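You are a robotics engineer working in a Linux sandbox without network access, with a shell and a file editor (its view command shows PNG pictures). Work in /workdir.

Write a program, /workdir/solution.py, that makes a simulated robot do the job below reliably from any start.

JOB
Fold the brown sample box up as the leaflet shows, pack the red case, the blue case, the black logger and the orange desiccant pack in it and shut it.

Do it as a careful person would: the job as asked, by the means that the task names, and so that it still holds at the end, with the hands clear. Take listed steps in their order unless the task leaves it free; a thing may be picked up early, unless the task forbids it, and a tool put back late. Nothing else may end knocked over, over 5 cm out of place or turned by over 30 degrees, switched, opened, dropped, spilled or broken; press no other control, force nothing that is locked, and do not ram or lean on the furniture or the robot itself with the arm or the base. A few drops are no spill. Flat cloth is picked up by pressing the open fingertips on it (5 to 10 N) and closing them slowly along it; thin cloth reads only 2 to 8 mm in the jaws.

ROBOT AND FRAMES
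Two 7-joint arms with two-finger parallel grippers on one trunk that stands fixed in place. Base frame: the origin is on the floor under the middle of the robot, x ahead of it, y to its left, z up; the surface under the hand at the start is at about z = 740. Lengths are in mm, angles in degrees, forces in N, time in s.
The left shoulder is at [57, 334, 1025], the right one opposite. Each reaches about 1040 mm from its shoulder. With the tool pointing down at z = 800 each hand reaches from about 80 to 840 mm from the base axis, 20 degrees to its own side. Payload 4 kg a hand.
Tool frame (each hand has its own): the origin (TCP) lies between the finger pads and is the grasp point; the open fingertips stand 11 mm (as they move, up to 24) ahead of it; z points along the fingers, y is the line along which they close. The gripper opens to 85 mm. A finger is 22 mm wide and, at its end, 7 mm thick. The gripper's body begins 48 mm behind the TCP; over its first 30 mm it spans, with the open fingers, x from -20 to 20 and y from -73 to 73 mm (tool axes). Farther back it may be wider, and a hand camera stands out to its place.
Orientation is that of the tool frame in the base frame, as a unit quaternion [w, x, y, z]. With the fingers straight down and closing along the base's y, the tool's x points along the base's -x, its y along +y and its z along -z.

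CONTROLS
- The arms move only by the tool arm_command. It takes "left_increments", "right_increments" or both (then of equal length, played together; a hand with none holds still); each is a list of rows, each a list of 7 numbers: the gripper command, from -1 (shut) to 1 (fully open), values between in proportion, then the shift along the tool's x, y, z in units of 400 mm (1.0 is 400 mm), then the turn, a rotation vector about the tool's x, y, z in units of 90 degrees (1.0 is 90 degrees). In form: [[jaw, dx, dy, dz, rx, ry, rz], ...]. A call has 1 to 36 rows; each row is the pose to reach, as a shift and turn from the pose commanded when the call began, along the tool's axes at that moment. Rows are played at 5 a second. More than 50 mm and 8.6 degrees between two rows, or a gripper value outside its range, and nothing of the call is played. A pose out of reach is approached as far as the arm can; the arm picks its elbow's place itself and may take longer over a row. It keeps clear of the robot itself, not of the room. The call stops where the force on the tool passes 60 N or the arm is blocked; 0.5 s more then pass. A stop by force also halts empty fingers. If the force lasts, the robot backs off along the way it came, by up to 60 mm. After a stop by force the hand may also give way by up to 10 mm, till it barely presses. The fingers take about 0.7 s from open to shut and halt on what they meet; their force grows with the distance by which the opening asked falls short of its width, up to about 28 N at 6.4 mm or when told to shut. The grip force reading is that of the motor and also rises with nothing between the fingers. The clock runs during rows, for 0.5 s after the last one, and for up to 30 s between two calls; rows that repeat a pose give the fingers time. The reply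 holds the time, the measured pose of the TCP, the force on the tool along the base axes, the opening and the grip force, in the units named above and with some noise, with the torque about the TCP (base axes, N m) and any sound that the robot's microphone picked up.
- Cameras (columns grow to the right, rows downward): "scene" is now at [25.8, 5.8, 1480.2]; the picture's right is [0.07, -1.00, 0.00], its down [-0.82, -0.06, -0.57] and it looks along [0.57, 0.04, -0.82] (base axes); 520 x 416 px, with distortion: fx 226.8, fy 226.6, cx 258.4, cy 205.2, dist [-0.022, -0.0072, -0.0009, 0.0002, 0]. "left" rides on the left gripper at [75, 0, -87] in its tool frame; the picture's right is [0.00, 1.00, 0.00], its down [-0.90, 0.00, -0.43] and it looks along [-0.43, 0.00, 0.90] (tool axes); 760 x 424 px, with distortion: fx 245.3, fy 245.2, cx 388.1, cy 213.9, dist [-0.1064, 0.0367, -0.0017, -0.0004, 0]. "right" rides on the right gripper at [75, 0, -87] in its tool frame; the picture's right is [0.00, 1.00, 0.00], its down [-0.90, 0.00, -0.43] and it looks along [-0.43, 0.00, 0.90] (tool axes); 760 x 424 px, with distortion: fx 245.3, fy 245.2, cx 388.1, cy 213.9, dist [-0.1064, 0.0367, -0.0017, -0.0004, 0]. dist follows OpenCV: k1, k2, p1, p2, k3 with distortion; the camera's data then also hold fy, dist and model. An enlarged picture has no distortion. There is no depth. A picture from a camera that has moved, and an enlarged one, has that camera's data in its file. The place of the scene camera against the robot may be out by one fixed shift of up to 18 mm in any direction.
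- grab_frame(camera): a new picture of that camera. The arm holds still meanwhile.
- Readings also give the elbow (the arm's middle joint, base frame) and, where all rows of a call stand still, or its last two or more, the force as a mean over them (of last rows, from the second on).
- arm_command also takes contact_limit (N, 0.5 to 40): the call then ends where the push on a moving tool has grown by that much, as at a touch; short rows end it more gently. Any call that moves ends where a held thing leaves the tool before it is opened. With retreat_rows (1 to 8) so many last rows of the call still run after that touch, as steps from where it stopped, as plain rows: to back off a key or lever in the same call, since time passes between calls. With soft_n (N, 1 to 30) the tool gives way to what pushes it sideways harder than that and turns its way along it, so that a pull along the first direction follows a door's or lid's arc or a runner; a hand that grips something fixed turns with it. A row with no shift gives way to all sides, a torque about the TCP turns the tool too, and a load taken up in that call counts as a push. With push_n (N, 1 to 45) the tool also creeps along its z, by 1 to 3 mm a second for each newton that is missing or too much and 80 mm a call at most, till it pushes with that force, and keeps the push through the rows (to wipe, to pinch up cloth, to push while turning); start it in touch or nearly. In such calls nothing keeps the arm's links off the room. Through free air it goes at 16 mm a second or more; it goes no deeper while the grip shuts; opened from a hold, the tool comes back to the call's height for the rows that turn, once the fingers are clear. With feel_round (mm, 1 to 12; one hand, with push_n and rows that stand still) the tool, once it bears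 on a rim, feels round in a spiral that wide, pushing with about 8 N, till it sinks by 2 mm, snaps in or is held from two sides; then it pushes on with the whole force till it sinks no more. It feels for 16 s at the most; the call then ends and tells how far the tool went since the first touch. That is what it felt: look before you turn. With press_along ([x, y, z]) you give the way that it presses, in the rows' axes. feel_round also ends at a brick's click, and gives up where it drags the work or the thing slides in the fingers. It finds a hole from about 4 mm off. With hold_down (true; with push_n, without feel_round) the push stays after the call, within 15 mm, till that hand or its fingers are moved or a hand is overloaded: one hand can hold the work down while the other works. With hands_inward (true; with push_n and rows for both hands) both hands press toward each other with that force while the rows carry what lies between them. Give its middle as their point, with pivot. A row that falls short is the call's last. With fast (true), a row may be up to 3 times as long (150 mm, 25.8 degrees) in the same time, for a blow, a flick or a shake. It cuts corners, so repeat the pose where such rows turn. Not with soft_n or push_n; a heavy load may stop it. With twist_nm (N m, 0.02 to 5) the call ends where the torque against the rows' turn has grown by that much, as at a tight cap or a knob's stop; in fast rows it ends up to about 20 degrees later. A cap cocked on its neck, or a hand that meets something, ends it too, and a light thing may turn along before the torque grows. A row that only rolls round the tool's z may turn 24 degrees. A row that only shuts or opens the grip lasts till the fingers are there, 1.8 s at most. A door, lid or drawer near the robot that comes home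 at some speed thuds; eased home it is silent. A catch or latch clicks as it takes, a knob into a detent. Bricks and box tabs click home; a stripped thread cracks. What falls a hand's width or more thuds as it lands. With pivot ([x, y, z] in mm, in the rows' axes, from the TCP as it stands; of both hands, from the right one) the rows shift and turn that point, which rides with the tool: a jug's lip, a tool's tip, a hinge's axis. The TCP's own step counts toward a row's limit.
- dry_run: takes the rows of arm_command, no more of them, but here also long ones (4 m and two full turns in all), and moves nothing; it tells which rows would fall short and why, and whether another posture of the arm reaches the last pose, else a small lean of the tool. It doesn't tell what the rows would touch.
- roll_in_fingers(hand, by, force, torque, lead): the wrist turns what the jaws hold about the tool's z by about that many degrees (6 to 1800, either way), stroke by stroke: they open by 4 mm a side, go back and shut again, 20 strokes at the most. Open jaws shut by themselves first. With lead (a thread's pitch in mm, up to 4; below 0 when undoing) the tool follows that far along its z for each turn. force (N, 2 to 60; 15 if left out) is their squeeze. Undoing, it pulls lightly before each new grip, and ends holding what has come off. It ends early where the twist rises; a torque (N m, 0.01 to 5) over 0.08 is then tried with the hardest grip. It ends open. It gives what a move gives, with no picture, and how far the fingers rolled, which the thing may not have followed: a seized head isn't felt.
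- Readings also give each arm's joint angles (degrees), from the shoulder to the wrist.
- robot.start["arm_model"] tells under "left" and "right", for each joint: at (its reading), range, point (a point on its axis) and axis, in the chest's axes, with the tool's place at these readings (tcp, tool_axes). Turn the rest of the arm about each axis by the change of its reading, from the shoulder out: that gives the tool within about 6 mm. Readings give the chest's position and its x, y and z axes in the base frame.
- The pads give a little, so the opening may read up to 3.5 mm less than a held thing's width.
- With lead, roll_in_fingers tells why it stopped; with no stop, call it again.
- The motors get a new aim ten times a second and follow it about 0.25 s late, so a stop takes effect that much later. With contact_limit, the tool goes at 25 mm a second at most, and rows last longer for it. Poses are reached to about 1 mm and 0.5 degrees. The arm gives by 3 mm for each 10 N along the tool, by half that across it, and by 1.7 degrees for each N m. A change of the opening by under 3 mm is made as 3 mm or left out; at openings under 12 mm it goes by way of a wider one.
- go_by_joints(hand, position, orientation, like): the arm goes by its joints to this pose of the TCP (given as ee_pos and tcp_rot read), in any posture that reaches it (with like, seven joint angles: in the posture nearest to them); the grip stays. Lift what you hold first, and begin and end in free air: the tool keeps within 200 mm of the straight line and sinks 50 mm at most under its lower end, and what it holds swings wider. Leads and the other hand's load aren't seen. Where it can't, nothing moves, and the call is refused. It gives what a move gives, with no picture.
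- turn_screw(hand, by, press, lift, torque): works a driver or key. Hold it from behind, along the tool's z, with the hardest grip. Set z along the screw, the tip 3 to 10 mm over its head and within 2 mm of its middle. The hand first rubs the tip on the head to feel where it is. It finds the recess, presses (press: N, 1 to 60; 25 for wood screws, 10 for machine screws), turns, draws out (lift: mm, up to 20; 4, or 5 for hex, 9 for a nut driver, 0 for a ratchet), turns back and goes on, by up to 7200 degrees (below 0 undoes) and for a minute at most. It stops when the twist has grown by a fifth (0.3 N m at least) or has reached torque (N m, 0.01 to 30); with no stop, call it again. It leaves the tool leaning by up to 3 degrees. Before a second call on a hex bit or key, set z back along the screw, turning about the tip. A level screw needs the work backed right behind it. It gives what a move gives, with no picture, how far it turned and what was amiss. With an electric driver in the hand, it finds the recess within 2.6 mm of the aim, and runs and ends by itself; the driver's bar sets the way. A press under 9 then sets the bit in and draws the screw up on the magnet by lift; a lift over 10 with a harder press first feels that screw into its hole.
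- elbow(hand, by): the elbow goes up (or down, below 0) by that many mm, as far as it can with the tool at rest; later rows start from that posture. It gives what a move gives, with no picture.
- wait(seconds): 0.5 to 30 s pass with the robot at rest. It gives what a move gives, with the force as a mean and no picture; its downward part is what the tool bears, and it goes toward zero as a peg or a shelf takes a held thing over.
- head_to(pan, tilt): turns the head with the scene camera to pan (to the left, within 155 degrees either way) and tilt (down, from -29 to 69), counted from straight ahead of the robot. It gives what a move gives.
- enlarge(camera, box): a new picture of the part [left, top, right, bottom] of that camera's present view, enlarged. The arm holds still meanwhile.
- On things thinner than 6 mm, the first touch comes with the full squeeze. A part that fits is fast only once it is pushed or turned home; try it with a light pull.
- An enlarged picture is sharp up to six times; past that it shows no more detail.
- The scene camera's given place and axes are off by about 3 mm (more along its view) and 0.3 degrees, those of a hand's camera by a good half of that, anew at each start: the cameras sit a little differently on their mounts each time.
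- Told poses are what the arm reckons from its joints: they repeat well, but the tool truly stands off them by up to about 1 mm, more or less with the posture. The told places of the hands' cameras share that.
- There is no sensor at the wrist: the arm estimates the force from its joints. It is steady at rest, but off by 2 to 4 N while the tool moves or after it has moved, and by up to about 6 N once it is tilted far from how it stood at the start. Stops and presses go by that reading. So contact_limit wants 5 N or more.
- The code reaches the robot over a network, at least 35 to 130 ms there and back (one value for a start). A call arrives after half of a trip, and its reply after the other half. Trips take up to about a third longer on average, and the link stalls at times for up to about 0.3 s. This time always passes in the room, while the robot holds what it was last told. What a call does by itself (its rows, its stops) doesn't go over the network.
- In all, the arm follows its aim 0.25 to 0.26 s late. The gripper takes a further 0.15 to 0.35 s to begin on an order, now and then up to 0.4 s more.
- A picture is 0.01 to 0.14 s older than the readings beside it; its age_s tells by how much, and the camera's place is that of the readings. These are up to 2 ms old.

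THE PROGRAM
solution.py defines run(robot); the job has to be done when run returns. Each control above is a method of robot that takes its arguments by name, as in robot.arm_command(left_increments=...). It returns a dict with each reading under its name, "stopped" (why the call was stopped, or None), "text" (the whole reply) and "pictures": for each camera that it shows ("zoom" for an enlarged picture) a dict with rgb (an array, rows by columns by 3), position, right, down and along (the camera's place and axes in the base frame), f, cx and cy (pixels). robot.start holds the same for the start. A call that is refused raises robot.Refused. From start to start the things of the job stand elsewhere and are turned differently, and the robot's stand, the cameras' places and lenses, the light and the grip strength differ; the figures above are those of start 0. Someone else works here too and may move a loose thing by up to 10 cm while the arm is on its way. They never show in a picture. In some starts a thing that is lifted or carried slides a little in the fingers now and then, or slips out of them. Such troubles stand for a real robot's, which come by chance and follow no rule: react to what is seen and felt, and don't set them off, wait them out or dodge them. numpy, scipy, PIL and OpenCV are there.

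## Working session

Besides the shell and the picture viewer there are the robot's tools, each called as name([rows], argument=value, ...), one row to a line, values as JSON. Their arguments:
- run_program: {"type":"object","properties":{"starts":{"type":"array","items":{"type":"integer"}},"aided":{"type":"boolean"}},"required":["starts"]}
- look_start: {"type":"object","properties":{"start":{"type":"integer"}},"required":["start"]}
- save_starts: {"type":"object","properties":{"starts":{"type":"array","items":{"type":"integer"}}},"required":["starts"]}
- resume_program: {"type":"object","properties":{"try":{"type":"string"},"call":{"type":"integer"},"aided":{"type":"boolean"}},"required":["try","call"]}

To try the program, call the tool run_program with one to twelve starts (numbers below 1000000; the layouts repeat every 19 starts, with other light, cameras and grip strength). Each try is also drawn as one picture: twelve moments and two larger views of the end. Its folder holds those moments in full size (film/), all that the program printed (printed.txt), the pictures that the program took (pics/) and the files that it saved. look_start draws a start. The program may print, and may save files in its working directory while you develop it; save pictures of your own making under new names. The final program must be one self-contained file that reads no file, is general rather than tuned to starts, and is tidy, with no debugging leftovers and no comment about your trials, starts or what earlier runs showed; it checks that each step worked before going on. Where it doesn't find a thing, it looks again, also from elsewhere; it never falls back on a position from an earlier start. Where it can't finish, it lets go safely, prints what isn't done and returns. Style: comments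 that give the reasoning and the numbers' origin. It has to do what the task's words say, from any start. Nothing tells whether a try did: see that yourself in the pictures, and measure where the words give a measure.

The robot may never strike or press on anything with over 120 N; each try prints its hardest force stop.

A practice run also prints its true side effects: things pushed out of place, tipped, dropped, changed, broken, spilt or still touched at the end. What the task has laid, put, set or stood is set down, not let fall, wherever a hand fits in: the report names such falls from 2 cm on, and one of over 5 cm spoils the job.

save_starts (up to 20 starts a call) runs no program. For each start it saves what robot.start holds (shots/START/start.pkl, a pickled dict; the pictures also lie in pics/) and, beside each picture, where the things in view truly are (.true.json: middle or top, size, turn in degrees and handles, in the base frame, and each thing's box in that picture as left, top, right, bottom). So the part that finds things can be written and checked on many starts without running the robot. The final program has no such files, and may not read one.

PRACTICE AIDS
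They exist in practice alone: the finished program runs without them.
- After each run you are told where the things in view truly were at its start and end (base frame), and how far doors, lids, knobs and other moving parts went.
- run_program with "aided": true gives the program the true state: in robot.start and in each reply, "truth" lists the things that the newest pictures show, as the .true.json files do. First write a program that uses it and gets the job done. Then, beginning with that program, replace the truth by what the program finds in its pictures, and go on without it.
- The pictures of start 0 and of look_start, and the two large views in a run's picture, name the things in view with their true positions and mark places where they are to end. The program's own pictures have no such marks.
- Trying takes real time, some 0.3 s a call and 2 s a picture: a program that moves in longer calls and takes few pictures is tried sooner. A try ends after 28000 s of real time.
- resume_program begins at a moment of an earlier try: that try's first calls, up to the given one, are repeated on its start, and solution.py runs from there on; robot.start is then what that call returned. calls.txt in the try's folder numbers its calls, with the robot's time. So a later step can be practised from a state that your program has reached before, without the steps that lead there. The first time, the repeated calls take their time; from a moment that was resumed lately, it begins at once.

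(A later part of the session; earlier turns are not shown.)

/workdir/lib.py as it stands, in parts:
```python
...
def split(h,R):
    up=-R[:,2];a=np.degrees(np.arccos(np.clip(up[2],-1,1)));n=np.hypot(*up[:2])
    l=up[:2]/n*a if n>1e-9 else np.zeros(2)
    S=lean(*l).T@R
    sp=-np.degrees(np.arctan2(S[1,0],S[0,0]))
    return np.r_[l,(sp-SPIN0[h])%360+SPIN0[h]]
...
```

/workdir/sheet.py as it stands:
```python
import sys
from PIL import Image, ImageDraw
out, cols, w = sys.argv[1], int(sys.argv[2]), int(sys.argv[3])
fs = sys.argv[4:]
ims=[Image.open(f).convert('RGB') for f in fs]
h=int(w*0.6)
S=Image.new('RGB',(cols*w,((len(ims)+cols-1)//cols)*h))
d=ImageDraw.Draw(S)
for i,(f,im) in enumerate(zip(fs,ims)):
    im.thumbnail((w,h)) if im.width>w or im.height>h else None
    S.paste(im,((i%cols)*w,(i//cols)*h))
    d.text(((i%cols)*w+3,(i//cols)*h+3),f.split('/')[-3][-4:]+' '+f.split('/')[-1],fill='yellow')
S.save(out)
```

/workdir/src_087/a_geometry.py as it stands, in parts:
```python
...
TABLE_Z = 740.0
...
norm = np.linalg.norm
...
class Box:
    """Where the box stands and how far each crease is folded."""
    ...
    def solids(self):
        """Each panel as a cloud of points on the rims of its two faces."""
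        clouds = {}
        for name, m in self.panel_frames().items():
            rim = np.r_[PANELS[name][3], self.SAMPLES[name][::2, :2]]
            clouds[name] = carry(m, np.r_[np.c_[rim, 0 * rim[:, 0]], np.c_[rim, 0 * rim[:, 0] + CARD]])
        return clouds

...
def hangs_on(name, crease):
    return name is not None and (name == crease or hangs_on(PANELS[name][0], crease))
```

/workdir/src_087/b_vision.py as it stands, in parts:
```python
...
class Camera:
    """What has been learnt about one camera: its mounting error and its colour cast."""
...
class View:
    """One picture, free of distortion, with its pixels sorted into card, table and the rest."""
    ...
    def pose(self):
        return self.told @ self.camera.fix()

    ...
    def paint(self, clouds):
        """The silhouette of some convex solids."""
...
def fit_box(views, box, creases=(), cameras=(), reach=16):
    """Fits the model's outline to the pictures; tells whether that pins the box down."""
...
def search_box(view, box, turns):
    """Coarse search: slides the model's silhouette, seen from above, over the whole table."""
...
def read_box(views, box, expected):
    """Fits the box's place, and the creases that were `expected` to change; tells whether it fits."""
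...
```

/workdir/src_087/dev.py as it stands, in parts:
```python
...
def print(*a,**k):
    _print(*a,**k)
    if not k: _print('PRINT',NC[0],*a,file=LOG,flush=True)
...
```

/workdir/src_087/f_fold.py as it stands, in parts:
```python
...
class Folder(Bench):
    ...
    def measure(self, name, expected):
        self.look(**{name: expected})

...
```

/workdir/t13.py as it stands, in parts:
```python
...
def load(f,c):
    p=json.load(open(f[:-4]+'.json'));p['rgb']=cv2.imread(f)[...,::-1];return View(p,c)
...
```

View /workdir/v/a.png

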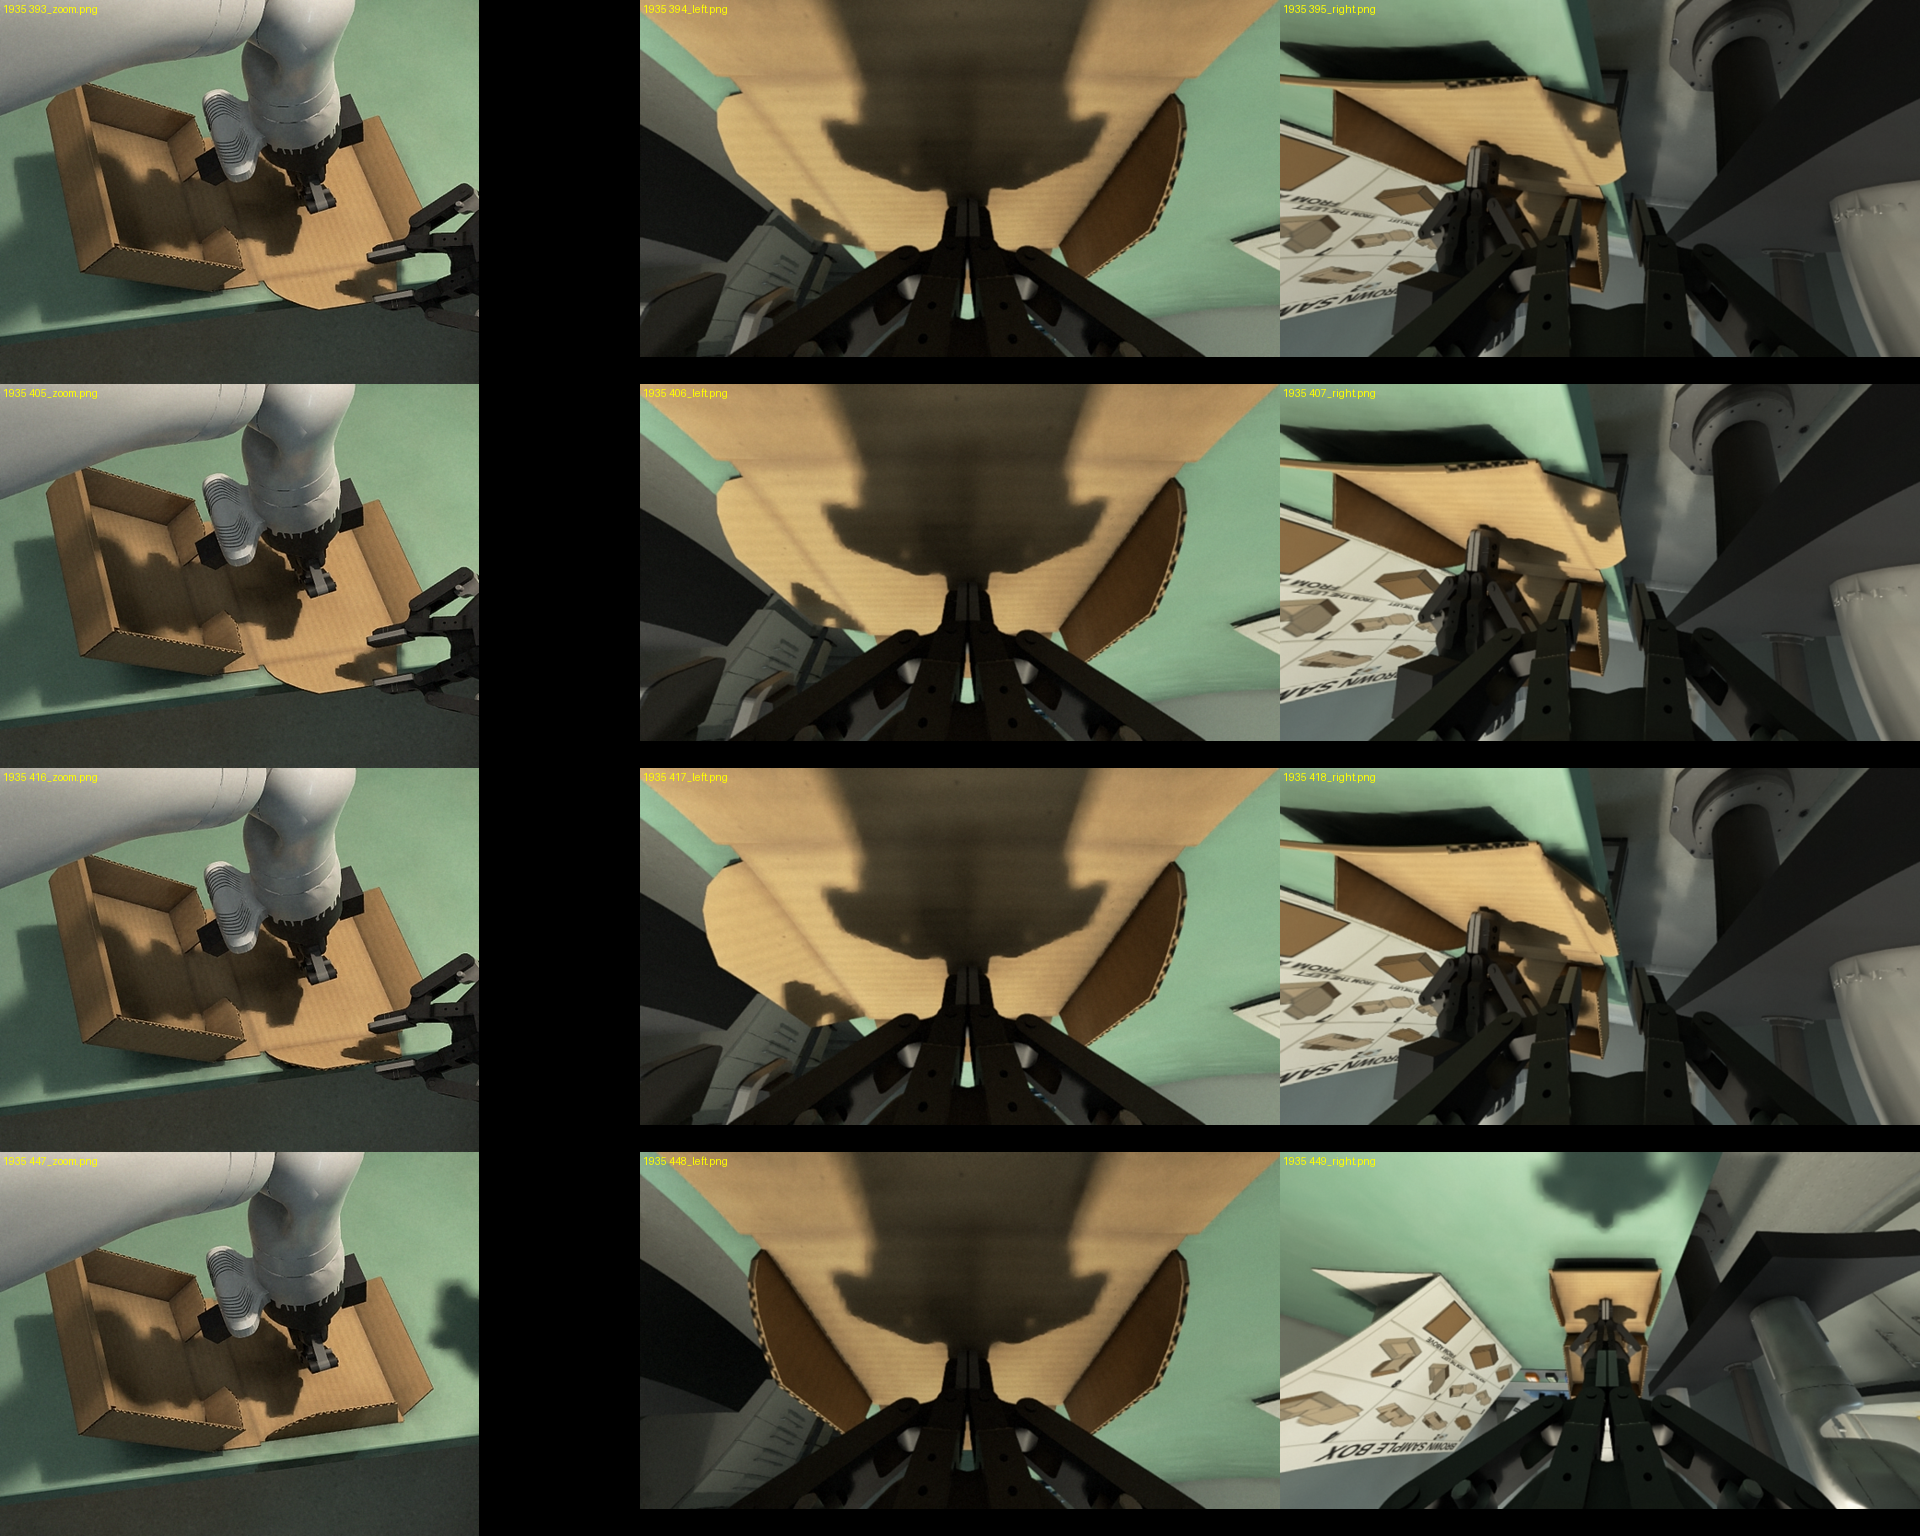

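```bash
cd /workdir; sed -n '/^PANELS/,/^# ------/p' src/a_geometry.py | head -110; cat > t17.py <<'E'
import glob,json,sys,numpy as np,cv2
exec(''.join(open(f).read() for f in sorted(glob.glob('src/[a-c]_*.py'))))
np.set_printoptions(precision=1,suppress=True,linewidth=220)
class Try:
    def __init__(s,d):
        s.d=d+'/pics/';s.cams={'scene': Camera(12, .3), 'left': Camera(1.7, .17), 'right': Camera(1.7, .17)}
        s.files=sorted(f.split('/')[-1][:-4] for f in glob.glob(s.d+'*.png'))
        F=[f for f in s.files if not f.startswith('000')]
        s.box=b=Box();b['x'],b['y']=460,-120
        search_box(s.view(F[0]),b,range(-180,180,5))
        s.ok=fit_box([s.view(f) for f in F[1:6]],b,cameras=s.cams.values(),reach=30)
    def view(s,n):
        p=json.load(open(s.d+n+'.json'));p['rgb']=cv2.imread(s.d+n+'.png')[...,::-1];k=n.split('_')[1]
        return View(p,s.cams['scene' if k=='zoom' else k])
    def trio(s,n): return [s.view(f'{n+i:03d}_{k}') for i,k in enumerate(('zoom','left','right'))]
def show(views,box,out='v/a.png'):
    T=[]
    for v in views:
        im=v.rgb.clip(0,255).astype(np.uint8)[...,::-1].copy();o=im.copy();o[v.card]=(0,140,255);o[v.table]=(0,200,0)
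        for c in box.solids().values():
            for i in(im,o): cv2.drawContours(i,cv2.findContours(v.paint([c]),cv2.RETR_EXTERNAL,cv2.CHAIN_APPROX_SIMPLE)[0],-1,(255,0,255),1)
        T.append(np.vstack([cv2.resize(i,(int(i.shape[1]*380/i.shape[0]),380)) for i in(im,o)]))
    cv2.imwrite(out,np.hstack(T))
if __name__=='__main__':
    t=Try('runs/090_start1935');b=t.box;print(t.ok)
    b.lid_down=True
    b.values.update({'x':406,'y':-145,'yaw':1,'front wall':90,'wall top':92,'inner wall':88,'back wall':30,'flap':54,'near side':90,'far side':90,'near front ear':86,'far front ear':86,'near back ear':84,'far back ear':86,'far wing':95})
    for n,e in((393,0),(405,0),(416,22),(425,94),(436,None),(447,None),(459,None),(470,None),(478,None)):
        V=t.trio(n);e=94 if e is None else e
        ok=read_box(V,b,{'near wing':e});print(n,e,ok,np.array([b[k] for k in('x','y','yaw','back wall','flap','far wing','near wing')]))
        if n==425: show(V,b)
E
python3 t17.py
```

```text
PANELS = {
    'base': (None, None, None, rect(-91.5, 91.5, -81.5, 81.5)),
    'front wall': ('base', (0, 81.5), (0, 1), rect(-93, 93, 81.5, 129.5)),
    'wall top': ('front wall', (0, 129.5), (0, 1), rect(-89, 89, 129.5, 136.5)),
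    'inner wall': ('wall top', (0, 136.5), (0, 1),
                   [(-89, 136.5), (89, 136.5), (86, 183.3), (-86, 183.3)]),
    'back wall': ('base', (0, -81.5), (0, -1), rect(-91.5, 91.5, -130, -81.5)),
    'lid': ('back wall', (0, -130), (0, -1), rect(-87.5, 87.5, -282.5, -130)),
    'flap': ('lid', (0, -282.5), (0, -1), [(-82, -282.5), (82, -282.5), (70, -322), (-70, -322)]),
}
END = {-1: 'near', 1: 'far'}
for _s, _end in END.items():
    PANELS[f'{_end} side'] = ('base', (91.5 * _s, 0), (_s, 0), rect(91.5 * _s, 140 * _s, -78.3, 78.3))
    for _e, _name, _tip in ((1, 'front', 138.5), (-1, 'back', 133.5)):
        PANELS[f'{_end} {_name} ear'] = (
            f'{_end} side', (0, 78.3 * _e), (0, _e),
            [(u * _s, v * _e) for u, v in
             ((94.5, 78.3), (138, 78.3), (138, _tip - 19), (128, _tip), (94.5, _tip))])
    PANELS[f'{_end} wing'] = (
        'lid', (87.5 * _s, 0), (_s, 0),
        [(u * _s, v) for u, v in ((87.5, -276), (126.5, -261), (126.5, -180.5), (118, -163.7),
                                  (109, -149.4), (102, -142), (95.7, -138.6), (87.5, -136.5))])


def outline_samples(outline, step=7.0):
    """Points along an outline, each with the edge's direction and its outward normal."""
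    corners = np.array(outline, float)
    rows = []
    for a, b in zip(corners, np.roll(corners, -1, 0)):
        length = norm(b - a)
        along = (b - a) / length
        out = np.array([along[1], -along[0]])
        out *= np.sign(out @ (a - corners.mean(0)))
        n = max(1, round(length / step))
        rows += [np.r_[a + (b - a) * (i + .5) / n, along, out] for i in range(n)]
    return np.array(rows)


class Box:
    """Where the box stands and how far each crease is folded."""

    SAMPLES = {name: outline_samples(p[3]) for name, p in PANELS.items()}
    # The inner wall's two tabs (u 33 to 68) stand 3 mm proud of the modelled edge.
    _s = SAMPLES['inner wall']
    SAMPLES['inner wall'] = _s[(_s[:, 1] < 183) | (np.abs(np.abs(_s[:, 0]) - 50) > 21)]

    def __init__(self):
        self.values = dict.fromkeys(['x', 'y', 'yaw', *list(PANELS)[1:]], 0.0)
        self.lid_down = False      # lid pressed on the table: the tray tips up instead

    def __getitem__(self, key):
        return self.values[key]

    def __setitem__(self, key, value):
        self.values[key] = float(value)

    def frame(self):
        return flat_frame(self['x'], self['y'], self['yaw'])

    def panel_frames(self):
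        """For each panel, the map from the flat blank's coordinates to the base frame."""
        frames = {'base': np.eye(4)}
        for name, (parent, crease, out, _) in PANELS.items():
            if parent:
                axes = turn((out[1], -out[0], 0), self[name])
                pivot = np.array([*crease, CARD / 2])
                frames[name] = frames[parent] @ frame(pivot - axes @ pivot, axes)
        root = self.frame() @ (inv(frames['back wall']) if self.lid_down else np.eye(4))
        return {name: root @ m for name, m in frames.items()}

    def solids(self):
        """Each panel as a cloud of points on the rims of its two faces."""
        clouds = {}
        for name, m in self.panel_frames().items():
            rim = np.r_[PANELS[name][3], self.SAMPLES[name][::2, :2]]
            clouds[name] = carry(m, np.r_[np.c_[rim, 0 * rim[:, 0]], np.c_[rim, 0 * rim[:, 0] + CARD]])
        return clouds

    def edges(self):
        """Rim points on the lower face, the step to the upper face, and the rim's two directions."""
        parts = []
        for name, m in self.panel_frames().items():
            s = self.SAMPLES[name]
            parts.append([s[:, :2] @ m[:3, :2].T + m[:3, 3], np.tile(m[:3, 2] * CARD, (len(s), 1)),
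                          s[:, 2:4] @ m[:3, :2].T, s[:, 4:6] @ m[:3, :2].T])
        return np.concatenate(parts, axis=1)


def hangs_on(name, crease):
    return name is not None and (name == crease or hangs_on(PANELS[name][0], crease))


True
393 0 True [ 407.  -143.3    1.4   33.    51.    94.1   -0.4]
405 0 True [ 406.9 -143.1    1.4   33.    50.3   94.2   -0.1]
416 22 True [ 407.2 -143.     1.4   33.    50.3   94.4   24.5]
425 94 True [ 407.1 -143.1    1.5   33.    50.1   94.8   77.6]
436 94 True [ 406.8 -144.7    1.3   -0.1   49.9   94.8  108. ]
447 94 False [ 407.3 -144.9    1.2   -0.1   50.5  100.6   99. ]
459 94 False [ 406.6 -144.2    1.2   -0.1   49.4   96.    85.5]
470 94 False [ 406.3 -144.4    1.2   -0.1   49.8   94.7   77.5]
478 94 False [ 406.6 -144.5    1.1   -0.1   50.3   94.8   73.3]
```

View /workdir/v/a.png

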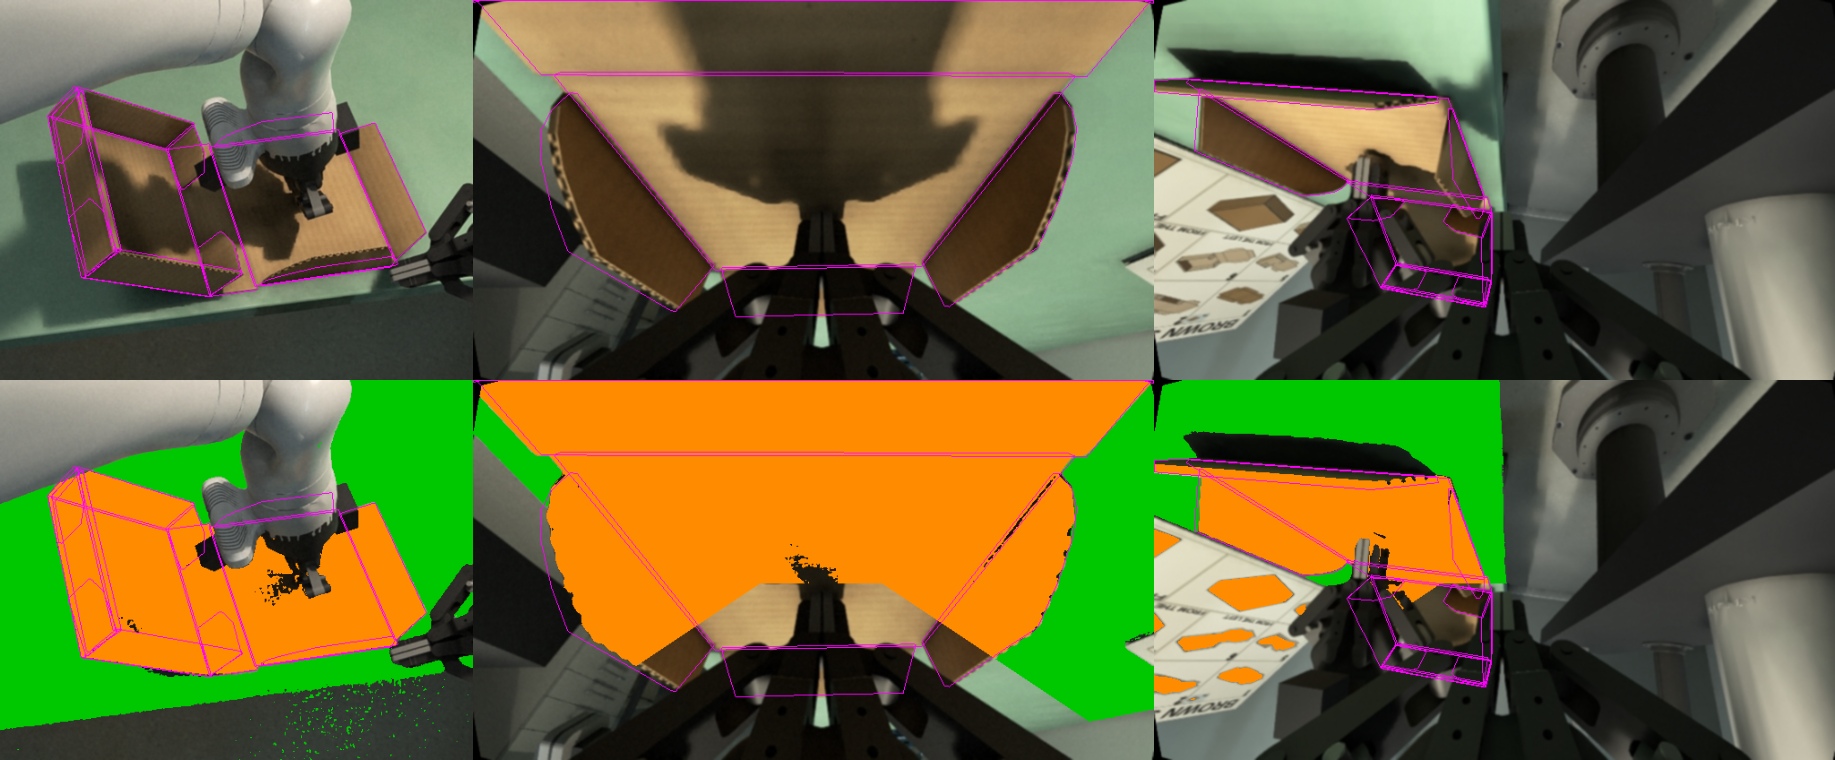

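```bash
cd /workdir; ls runs/*/looks.pkl | wc -l; ls runs/*/looks.pkl | cut -d/ -f2 | tr '\n' ' '; echo; for s in 1937 1939; do echo $s; sed -n 18,95p runs/090_start$s/calls.txt | awk '{printf "%s:%s%s ", $1,$2,substr($4,1,1)}'; echo; ls runs/090_start$s/pics | grep png | sed -n 10,45p | tr '\n' ' '; echo; done; grep -l "passed its limit" runs/0[5-9]*/log.txt | tr '\n' ' '; nproc
```

```text
103
036_start15 037_start15 038_start15 039_start15 040_start15 041_start15 042_start15 043_start17 043_start5 043_start6 043_start9 044_start5 045_start17 045_start5 045_start6 045_start9 046_start101 046_start102 046_start103 046_start104 046_start105 046_start106 046_start107 046_start108 046_start109 046_start110 046_start111 046_start112 048_start5 049_start5 050_start5 051_start5 053_start9 054_start9 055_start9 056_start9 057_start190 057_start191 057_start192 057_start193 057_start194 057_start196 057_start197 057_start198 057_start203 057_start205 057_start206 057_start208 059_start192 060_start198 061_start194 062_start205 063_start208 064_start214 064_start215 064_start217 064_start218 064_start219 064_start220 064_start221 064_start223 064_start224 064_start225 064_start226 064_start227 066_start214 068_start214 070_start214 072_start954 072_start965 075_start965 076_start232 076_start233 076_start236 076_start237 076_start238 076_start243 076_start244 076_start246 076_start251 076_start262 077_start270 077_start271 077_start274 077_start275 077_start276 077_start281 077_start282 077_start289 078_start232 078_start233 078_start236 078_start237 078_start243 078_start244 078_start275 078_start965 080_start1911 080_start954 085_start1905 085_start1907 085_start1915 089_start1928 
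1937
18:58.4a 19:60.3a 20:60.3e 21:60.4g 22:60.5g 23:61.5a 24:62.9a 25:63.8a 26:65.0a 27:65.7a 28:67.8a 29:68.8a 30:70.1a 31:71.4a 32:71.4e 33:71.5g 34:71.6g 35:73.1a 36:73.8a 37:75.2a 38:75.2e 39:75.3g 40:75.4g 41:76.6a 42:77.7a 43:78.7a 44:79.8a 45:80.6a 46:81.9a 47:82.8a 48:84.2a 49:85.3a 50:85.3e 51:85.4g 52:85.5g 53:88.2a 54:88.2e 55:88.3g 56:89.3a 57:90.7a 58:91.4a 59:91.5e 60:91.5g 61:92.6a 62:93.4a 63:94.1a 64:96.8a 65:98.2a 66:99.9a 67:101.3a 68:102.4a 69:103.2a 70:105.8a 71:107.3a 72:108.8a 73:111.2a 74:113.9a 75:114.7a 76:114.7e 77:114.8g 78:114.8g 79:117.0a 80:119.2a 81:119.2e 82:119.3g 83:119.4g 84:120.5a 85:121.6a 86:122.6a 87:123.7a 88:125.1a 89:126.0a 90:127.1a 91:128.3a 92:128.3e 93:128.4g 94:128.5g 95:131.2a 
027_zoom.png 028_left.png 029_right.png 041_zoom.png 042_left.png 043_right.png 047_zoom.png 048_left.png 049_right.png 061_zoom.png 062_left.png 063_right.png 066_zoom.png 067_right.png 071_zoom.png 072_right.png 092_zoom.png 093_left.png 094_right.png 097_zoom.png 098_left.png 099_right.png 110_zoom.png 111_left.png 112_right.png 114_zoom.png 115_right.png 120_zoom.png 121_right.png 135_zoom.png 136_left.png 138_right.png 147_zoom.png 148_left.png 149_right.png 155_zoom.png 
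1939
18:56.7g 19:56.8g 20:59.2a 21:60.0a 22:61.9a 23:62.0e 24:62.0g 25:62.1g 26:63.2a 27:64.3a 28:65.1a 29:66.0a 30:67.2a 31:67.9a 32:71.1a 33:72.0a 34:73.2a 35:74.3a 36:74.4e 37:74.5g 38:74.6g 39:76.0a 40:77.4a 41:78.1a 42:78.2e 43:78.2g 44:78.3g 45:79.5a 46:80.6a 47:81.6a 48:82.7a 49:84.1a 50:85.0a 51:86.2a 52:87.3a 53:87.4e 54:87.4g 55:87.5g 56:90.2a 57:91.0a 58:91.0e 59:91.1g 60:92.2a 61:93.5a 62:93.6e 63:93.6g 64:94.7a 65:95.5a 66:96.2a 67:99.0a 68:99.7a 69:100.5a 70:101.6a 71:103.4a 72:104.7a 73:105.9a 74:107.0a 75:108.5a 76:110.1a 77:111.6a 78:113.8a 79:116.5a 80:116.6e 81:116.7g 82:116.8g 83:119.0a 84:121.6a 85:122.3a 86:122.4e 87:122.4g 88:122.5g 89:123.6a 90:124.8a 91:125.5a 92:126.5a 93:127.7a 94:129.0a 95:130.0a 
030_zoom.png 031_left.png 032_right.png 045_zoom.png 046_left.png 047_right.png 051_zoom.png 052_left.png 054_right.png 064_zoom.png 065_left.png 066_right.png 070_zoom.png 071_right.png 074_zoom.png 075_right.png 096_zoom.png 097_left.png 098_right.png 103_zoom.png 104_left.png 105_right.png 116_zoom.png 117_left.png 118_right.png 120_zoom.png 121_right.png 125_zoom.png 126_right.png 140_zoom.png 141_left.png 142_right.png 152_zoom.png 153_left.png 154_right.png 161_zoom.png 
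runs/057_start192/log.txt runs/076_start232/log.txt runs/076_start244/log.txt runs/077_start275/log.txt 2
```

```bash
cd /workdir; for r in 057_start192 076_start232 076_start244 077_start275; do echo == $r; grep -m1 "^edge" runs/$r/log.txt; grep -m1 -B11 -A2 "passed its limit" runs/$r/log.txt | cut -c1-200; done; A=runs/090_start1937/pics; B=runs/090_start1939/pics; python3 sheet.py v/a.png 4 480 $A/071_zoom.png $A/072_right.png $A/092_zoom.png $A/093_left.png $B/074_zoom.png $B/075_right.png $B/096_zoom.png $B/097_left.png
```

```text
== 057_start192
edge 248.0 places [ 440. -150.    0.] [ 436. -158.    0.] [ 448. -118.    0.]
77 press:806<hold:830 R[  0.5 -10.    6. ] e[ 0.4  0.  10. ] F[-2.4  0.9 24.1] w0 | 
78 press:806<hold:830 R[  0.5 -10.    5.9] e[ 0.4  0.  11.9] F[-3.4  0.7 28.9] w0 | 
80 LOOK hold:832<fold:1082 0.1s at [ 443.5 -150.2   -0.7] ERR[ 1.5 -0.2  0.3] n212 r0.42
81 brace:843<fold:1083 R[  0.3 -10.    5.9] e[ 4.2  0.3 11.6] F[-0.4  0.8 28. ] w0 | 
82 brace:843<fold:1083 R[  0.2 -10.    5.9] e[ 6.4  0.5 11.6] F[ 4.3  1.9 25.7] w0 | 
83 go:790<crack:975 L[-137.1   -3.5   17.7] e[0.2 0.8 1.6] F[ 2.1 -0.4 -1.6] w22 hF[ 4.  2. 26.] | 
84 settle:626<go:793 L[-137.7   -4.3   15.7] e[-0.4 -0.  -0.4] F[ 2.6 -0.5 -0.7] w22 hF[ 4.  2. 26.] | 
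85 crack:977<fold:1085 L[-137.3   -4.5    6.4] e[-1.  -0.1  3.3] F[1.3 1.1 8.5] w22 hF[ 4.  2. 26.] | 
86 crack:981<fold:1085 L[-129.5   -5.1    6.6] e[-3.1 -0.8  1.6] F[-2.5 -1.   4.1] w22 hF[ 4.  2. 26.] | 
87 crack:981<fold:1085 L[-128.7   -5.3    6.5] e[-7.9 -1.   1.1] F[-9.  -1.1  3.8] w23 hF[ 4.  2. 26.] | 
88 crack:981<fold:1085 L[-128.6   -5.3    6.5] e[-9.8 -1.   0.6] F[-10.4  -0.5   4.2] w23 hF[ 4.  2. 25.] | 
   ! 89 ['stopped in row 13 (right hand): the force on the tool passed its limit at 60 N (the readings are from after the stop); the commanded pose is now the measured one']
89 crack:991<fold:1085 L[-122.6   -3.5   19.9] e[0. 0. 0.] F[ 2.9  0.2 -1.1] w22 hF[1. 0. 2.] | 
PRINT 89 folding the near side: the left hand was stopped: stopped in row 13 (right hand): the force on the tool passed its limit at 60 N (the readings are from after the stop); the commanded pose is 
== 076_start232
edge 296.0 places [ 436. -158.    0.] [ 436. -158.    0.] [ 428.  -130.     0.2]
342 LOOK measure:1111<fold:1309 0.8s at [ 435.8 -128.6   -0.7] ERR[ 0.8 -0.8 -0.7] n228 r0.27 fw=89 wt=92/93 iw=88 bw=33/30 lid=0/3 flap=51/52 ns=92/90 nfe=86 nbe=82/84 fs=90/90 ffe=83 fbe=85/85 fw=91
343 go:798<crack:1008 R[-123.8 -218.2   92.9] e[ 0.  -1.   0.2] F[-0.3 -0.6 -0.3] w34/0 hF[ 3.  1. 29.] | bw=30 fbe=85 fs=90 fw=95 flap=52 lid=3 nbe=84 ns=90 wt=93
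344 go:804<crack:1008 R[-117.8 -216.7   19.8] e[ 0.   0.4 -0.5] F[-1.5 -1.5  0.9] w34/0 hF[ 3.  1. 29.] | bw=30 fbe=85 fs=90 fw=95 flap=52 lid=3 nbe=84 ns=90 wt=93
345 crack:1010<fold:1308 R[-116.5 -217.4    6.8] e[ 0.3 -0.2 -0.2] F[-0.6 -1.3  0.6] w34/0 hF[ 3.  1. 29.] | bw=30 fbe=85 fs=90 fw=95 flap=52 lid=3 nbe=84 ns=90 wt=93
346 crack:1015<fold:1308 R[-116.5 -217.5   10.3] e[ 0.3 -0.3 -0.2] F[-1.8 -0.6  0.1] w34/0 hF[ 2.  1. 29.] | bw=30 fbe=85 fs=90 fw=95 flap=52 lid=3 nbe=84 ns=90 wt=93
347 crack:1019<fold:1308 R[-108.4 -217.8   10.5] e[-1.4 -0.7  0.8] F[-5.  -3.9  3.6] w34/0 hF[ 3.  1. 29.] | bw=30 fbe=85 fs=90 fw=95 flap=52 lid=3 nbe=84 ns=90 wt=93
348 crack:1019<fold:1308 R[-107.2 -217.7   10.3] e[-5.  -0.5  0.2] F[-15.5  -7.1   1. ] w36/0 hF[ 3.  1. 29.] | bw=30 fbe=85 fs=90 fw=95 flap=52 lid=3 nbe=84 ns=90 wt=93
349 crack:1029<fold:1308 R[ -92.9 -217.7   39.7] e[-5.2 -0.6  2.4] F[-16.3  -5.1   9.6] w36/0 hF[ 3.  1. 29.] | bw=30 fbe=85 fs=90 fw=95 flap=52 lid=3 nbe=84 ns=90 nw=49 wt=93
351 crack:1034<fold:1308 R[-124.  -217.4   52.8] e[-0.2 -0.2  0.4] F[-0.3 -2.4 -0.4] w34/0 hF[ 3.  1. 29.] | bw=30 fbe=85 fs=90 fw=95 flap=52 lid=3 nbe=84 ns=90 nw=25 wt=93
354 LOOK measure:1111<fold:1309 0.8s at [ 436.1 -128.8   -0.7] ERR[ 1.1 -0.9 -0.7] n204 r0.23 fw=89 wt=92/93 iw=88 bw=33/30 lid=0/3 flap=52/52 ns=92/90 nfe=86 nbe=82/84 nw=24/25 fs=90/90 ffe=83 fbe=84
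355 lift:1040<fold:1311 R[-147.3 -215.4   37.8] e[ 0.1 -0.9 -0.1] F[ 0.3 -0.6  0.4] w0/0 hF[ 3.  1. 29.] | bw=30 fbe=85 fs=90 fw=95 flap=52 lid=3 nbe=84 ns=90 nw=25 wt=93
   ! 356 ['stopped in row 16 (left hand): the force on the tool passed its limit at 60 N (the readings are from after the stop); the commanded pose is now the measured one']
356 lift:1041<fold:1311 R[-126.8 -213.1   14.8] e[0. 0. 0.] F[ 0.5 -1.9  0.4] w0/0 hF[-1. -0. -0.] | bw=30 fbe=84 fs=90 fw=95 flap=52 lid=2 nbe=84 ns=90 nw=26 wt=93
PRINT 356 folding the near wing: the right hand was stopped: stopped in row 16 (left hand): the force on the tool passed its limit at 60 N (the readings are from after the stop); the commanded pose is
== 076_start244
edge 296.0 places [ 432.  -170.     0.9] [ 412. -198.    0.] [ 428.  -130.     0.8]
61 LOOK hold:846<fold:1120 0.2s at [ 435.5 -170.5   -0.7] ERR[-0.5 -0.5  0.3] n186 r0.26
62 brace:857<fold:1121 R[ -0.5 -10.9   6.3] e[ 3.4 -0.5 10.2] F[ 0.7  1.  26.6] w0/0 | 
63 brace:857<fold:1121 R[ -0.5 -10.8   6.3] e[ 5.7 -0.9 10.8] F[ 4.  -0.1 26. ] w0/0 | 
64 brace:857<fold:1121 R[ -0.5 -10.8   6.3] e[ 6.8 -0.9 11.5] F[ 5.4  1.5 27.5] w0/0 | 
65 go:804<crack:1008 L[-135.5   -4.7   17.5] e[-0.3 -0.4  1. ] F[-0.8 -0.6  0.5] w26/0 hF[ 5.  2. 27.] | 
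66 crack:1010<fold:1123 L[-135.1   -4.6    1.9] e[-0.9 -0.4 -0. ] F[-0.9  0.6  2.2] w26/0 hF[ 5.  2. 28.] | 
67 crack:1015<fold:1123 L[-135.4   -4.     5.5] e[-1.2  0.2  0.1] F[-0.5  0.3  1.1] w26/0 hF[ 5.  1. 28.] | 
68 crack:1019<fold:1123 L[-125.5   -4.3    6. ] e[-1.3 -0.1  0.2] F[-2.8  0.5  0.4] w26/0 hF[ 5.  2. 28.] | 
69 crack:1019<fold:1123 L[-124.9   -4.6    5.9] e[-6.  -0.4 -0.3] F[-9.3  0.2  1.5] w27/0 hF[ 5.  1. 28.] | 
70 crack:1019<fold:1123 L[-124.5   -4.6    5.9] e[-9.8 -0.5 -0.8] F[-12.9   0.7   0.8] w28/0 hF[ 5.  1. 27.] | 
71 crack:1019<fold:1123 L[-124.1   -4.4    6. ] e[-11.4  -0.3  -0.7] F[-15.2   1.7   1.6] w28/0 hF[ 6.  2. 27.] | 
   ! 72 ['stopped in row 11 (right hand): the force on the tool passed its limit at 60 N (the readings are from after the stop); the commanded pose is now the measured one']
72 crack:1029<fold:1123 L[-119.8   -4.1   18.2] e[0. 0. 0.] F[0.4 0.3 1.2] w26/0 hF[1. 1. 4.] | 
PRINT 72 folding the near side: the left hand was stopped: stopped in row 11 (right hand): the force on the tool passed its limit at 60 N (the readings are from after the stop); the commanded pose is 
== 077_start275
edge 292.0 places [ 432.  -166.     0.1] [ 416. -194.    0.] [ 428.  -130.     0.1]
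72 crack:1021<fold:1129 L[-124.    -5.     7.4] e[-8.  -0.8 -1.1] F[-11.1   1.5   0.6] w28/0 hF[ 4.  1. 24.] | 
73 crack:1021<fold:1129 L[-123.3   -4.6    7.1] e[-10.4  -0.4  -1.4] F[-14.6   0.9   0.7] w28/0 hF[ 4.  1. 24.] | 
74 crack:1031<fold:1129 L[-96.1  -4.7  38.5] e[-0.1 -0.5 -0.1] F[-2.   0.9  0.5] w26/0 hF[ 4.  1. 24.] | 
76 crack:1036<fold:1129 L[-141.3   -4.6   50.4] e[-0.2 -0.4  0.2] F[ 0.1  1.2 -0.5] w26/0 hF[ 4.  1. 24.] | 
79 LOOK measure:1117<fold:1130 0.6s at [ 435.7 -167.1   -0.8] ERR[-0.3 -1.1  0.2] n167 r0.36
80 go:799<crack:1009 L[-141.5   -4.3   87.3] e[ 0.3  0.2 -0.2] F[-1.1  0.4 -0.2] w26/0 hF[ 4.  1. 25.] | 
81 go:805<crack:1009 L[-135.8   -5.    16.1] e[-0.6 -0.7 -0.4] F[-2.2  1.5 -0.6] w26/0 hF[ 4.  1. 25.] | 
82 crack:1017<fold:1129 L[-133.6   -4.5    7.5] e[ 0.6 -0.3 -0.3] F[-0.5  0.7 -0.1] w26/0 hF[ 4.  1. 25.] | 
83 crack:1021<fold:1129 L[-125.1   -4.4    7.7] e[-0.9 -0.1 -0.2] F[-3.4  0.2  0.6] w26/0 hF[ 4.  1. 25.] | 
84 crack:1021<fold:1129 L[-124.6   -4.7    7.5] e[-4.7 -0.5 -0.9] F[-6.5  0.6  1. ] w27/0 hF[ 4.  1. 25.] | 
85 crack:1021<fold:1129 L[-124.1   -4.8    7.5] e[-9.9 -0.6 -1.3] F[-12.8   0.6   1.2] w28/0 hF[ 4.  1. 24.] | 
   ! 86 ['stopped in row 2 (right hand): the force on the tool passed its limit at 60 N (the readings are from after the stop); the commanded pose is now the measured one']
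86 crack:1021<fold:1129 L[-121.4   -4.7    8. ] e[0. 0. 0.] F[-1.8  2.1 -0.6] w26/0 hF[-1.  0. -0.] | 
PRINT 86 folding the near side: the left hand was stopped: stopped in row 2 (right hand): the force on the tool passed its limit at 60 N (the readings are from after the stop); the commanded pose is n
```

View /workdir/v/a.png

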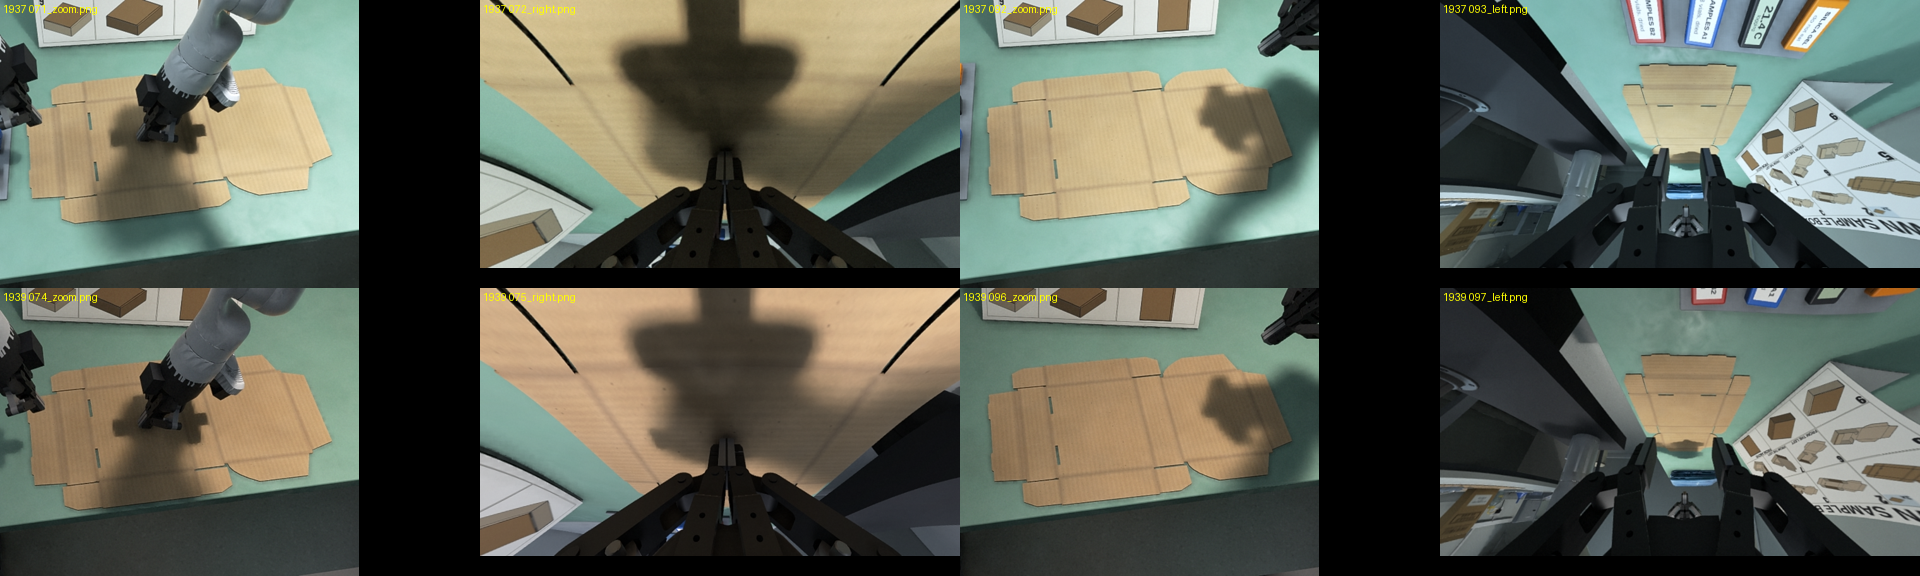

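```bash
cd /workdir; cat > t18.py <<'E'
import pickle,os
from t17 import *
from multiprocessing import Pool
SRC=open('src/b_vision.py').read()
def variant(w):
    def scan(views, box, crease, expected):
        clouds = box.solids()
        moving = [name for name in clouds if hangs_on(name, crease)]
        evidence = []
        for view in views:
            mm = norm(clouds[crease].mean(0) - view.pose()[:3, 3]) / view.focal[0]
            rim = np.ones((2 * round(max(1, 1.5 / mm)) + 1,) * 2)
            fixed = cv2.dilate(view.paint(c for name, c in clouds.items() if name not in moving), rim)
            clear=np.ones(view.shape,bool)
            if view.told[2, 3] < TABLE_Z + 600:
                y, x = ((np.indices(view.shape).T - view.centre[::-1]) / view.focal[::-1]).T
                clear = (y < .05) | (np.abs(x) > .2 + 1.5 * y)
            elif w<0: clear[:]=False
            other=cv2.erode(np.uint8(clear&~view.card),rim)*abs(w)
            evidence.append((np.float32(view.card) - np.maximum(other,cv2.erode(np.uint8(view.table), rim))) * (1 - fixed) * mm ** 2)
        scores = {}
        for angle in np.arange(-44 if 'ear' in crease else 0, max(100, expected + 15), 4):
            box[crease] = angle
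            clouds = box.solids()
            scores[angle] = sum(e[view.paint(clouds[name] for name in moving) > 0].sum() for view, e in zip(views, evidence)) - 8 * abs(angle - expected) ** .5
        box[crease] = max(scores, key=scores.get)
    return scan
import t17
def one(d):
    cv2.setNumThreads(1);out=[]
    F=[f for f in sorted(glob.glob(d+'/pics/*.png')) if '/000_' not in f]
    for L in pickle.load(open(d+'/looks.pkl','rb')):
        if 'near wing' not in L['expected'] or len(L['pics'])!=3 or 'near wing' not in L['truth'] or 'measure' not in L['where']: continue
        cams={'scene': Camera(12, .3), 'left': Camera(1.7, .17), 'right': Camera(1.7, .17)}
        for k,(v,g) in L['cams'].items(): cams[k].values.update(v);cams[k].green=g
        V=[]
        for i in L['pics']:
            p=json.load(open(F[i][:-4]+'.json'));p['rgb']=cv2.imread(F[i])[...,::-1];k=F[i][:-4].split('_')[-1];V.append(View(p,cams['scene' if k=='zoom' else k]))
        r=[]
        for w in (0,.5,-.5,-1):
            t17.scan_crease=variant(w);b=Box();b.values.update(L['before']);b.lid_down=L['lid_down']
            r.append(b['near wing'] if read_box(V,b,{'near wing':L['expected']['near wing']}) or 1 else 0)
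        out.append((d[5:],L['expected']['near wing'],L['truth']['near wing']['now'],L['after']['near wing'],*r))
    return out
if __name__=='__main__':
    D=[os.path.dirname(f) for f in sorted(glob.glob('runs/*/looks.pkl')) if f[5:8] in('064','076','077','078','080','085')]
    with Pool(2) as p: R=sum(p.map(one,D),[])
    A=np.array([r[1:] for r in R])
    for name,sel in(('folded',A[:,1]>60),('cracked',(A[:,1]<60)&(A[:,1]>10)),('flat',A[:,1]<10)):
        e=A[sel,2:]-A[sel,1:2];print(name,sel.sum(),'mean',e.mean(0),'min',e.min(0),'max',e.max(0))
    for r in R:
        if abs(np.array(r[3:])-r[2]).max()>8: print(r[0],np.array(r[1:]))
    t=Try('runs/090_start1935')
    for w in (0,.5,-.5,-1):
      t17.scan_crease=variant(w);o=[]
      for n,e in((393,0),(416,22),(425,94),(459,94),(470,94),(478,94)):
        b=t.box;b.lid_down=True
        b.values.update({'x':406,'y':-145,'yaw':1,'front wall':90,'wall top':92,'inner wall':88,'back wall':30,'flap':54,'near side':90,'far side':90,'near front ear':86,'far front ear':86,'near back ear':84,'far back ear':86,'far wing':95})
        read_box(t.trio(n),b,{'near wing':e});o.append(b['near wing'])
      print(w,np.array(o))
E
time python3 t18.py
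```

```text
folded 43 mean [-3.6 -3.6 -2.6 -2.6 -2.6] min [-15.7 -15.7  -8.4  -8.4  -8.4] max [4.3 4.3 4.3 4.3 4.3]
cracked 41 mean [-0.5 -0.5 -0.5 -0.5 -0.5] min [-3.6 -3.6 -3.6 -3.6 -3.6] max [3.1 3.1 3.1 3.1 3.1]
flat 16 mean [0.  0.  0.1 0.1 0.1] min [-1.6 -1.6 -1.6 -1.6 -1.6] max [1.1 1.1 1.1 1.1 1.1]
064_start225 [94.  95.1 85.6 85.6 90.1 90.1 90.1]
064_start225 [94.  97.2 81.5 81.5 94.4 94.4 94.4]
064_start225 [94.  97.2 85.8 85.8 94.3 94.3 94.3]
076_start238 [94.  94.6 86.2 86.2 86.2 86.2 86.2]
0 [-0.4 24.5 77.6 77.2 68.6 68.8]
0.5 [-0.4 24.5 88.4 88.2 84.2 84.5]
-0.5 [-0.4 24.5 88.4 88.2 84.2 84.5]
-1 [-0.4 24.5 88.4 88.2 88.1 84.5]
real	1m56.371s
user	3m26.781s
sys	0m3.781s
```

```bash
cd /workdir; python3 - <<'E'
import glob,re
rows=[]
for f in sorted(glob.glob('runs/0[5-9]*/log.txt')):
    t=open(f).read();e=re.search(r'^edge ([\d.]+)',t,re.M)
    if not e: continue
    for name,key,off in(("fold the lid's near wing",'nw',126.5),):
        m=re.search(r"===== \d+ "+name+r".*?(?======|\Z)",t,re.S)
        if not m: continue
        L=re.findall(r'LOOK measure.*? at \[ *([\d.]+).*',m.group(0))
        a=[(re.search(key+r'=(-?\d+)/(-?\d+)',l) or [0,'0','0'])[2] for l in m.group(0).split('\n') if 'LOOK measure' in l]
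        if L: rows.append((round(float(L[0])-off-float(e[1])),f[5:-8],','.join(a)))
for r in sorted(rows):
    if r[0]<30: print(r)
E
grep -h "^edge" runs/0[5-9]*/log.txt | sort | uniq | awk '{print $2, $(NF-2), $(NF-1), $NF}' | sort -n | tail -14 | tr '\n' ';'
```

```text
(-8, '064_start218', '0,21,94')
(-8, '076_start246', '26,96')
(-1, '076_start238', '26,95')
(1, '057_start190', '20,95')
(1, '078_start233', '24,95')
(4, '076_start237', '27,94')
(4, '076_start244', '26,95')
(4, '078_start244', '26,95')
(5, '057_start194', '22,96')
(5, '078_start275', '26,95')
(6, '064_start217', '0,26,94')
(6, '064_start224', '19,93')
(6, '072_start954', '20,95,97')
(6, '076_start262', '27,95')
(6, '077_start271', '25,94')
(7, '072_start965', '0,0,0,0')
(7, '077_start282', '25,95')
(7, '078_start236', '26,94')
(8, '076_start233', '24,94')
(8, '076_start236', '25,95')
(8, '077_start281', '26,95')
(8, '078_start232', '27,95')
(8, '078_start243', '0,26,93')
(8, '078_start965', '27,93')
(9, '064_start214', '0,2,2,0,0,17,95')
(9, '085_start1915', '25,96')
(10, '076_start251', '0,0,24,89')
(10, '077_start275', '26,94')
(11, '077_start270', '26,95')
(12, '077_start276', '0,0,26,95')
(12, '077_start289', '3,28,96')
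(13, '076_start232', '0,0,25,93')
(13, '076_start243', '0,24,95')
(14, '085_start1905', '25,96')
(15, '057_start191', '24,95')
(15, '078_start237', '25,95')
(17, '077_start274', '24,94')
296.0 428. -130. 0.2];296.0 428. -130. 0.8];296.0 428. -130. 0.];296.0 428. -130. 0.];296.0 432. -130. 0.1];296.0 432. -130. 0.4];296.0 436. -126. 0.];296.0 448. -118. 0.];296.0 448. -118. 0.];340.0 468. -102. 0.2];340.0 [472. -98. 0.3];344.0 [476. -94. 0.];344.0 [500. -74. 0.];344.0 [500. -74. 0.];
```

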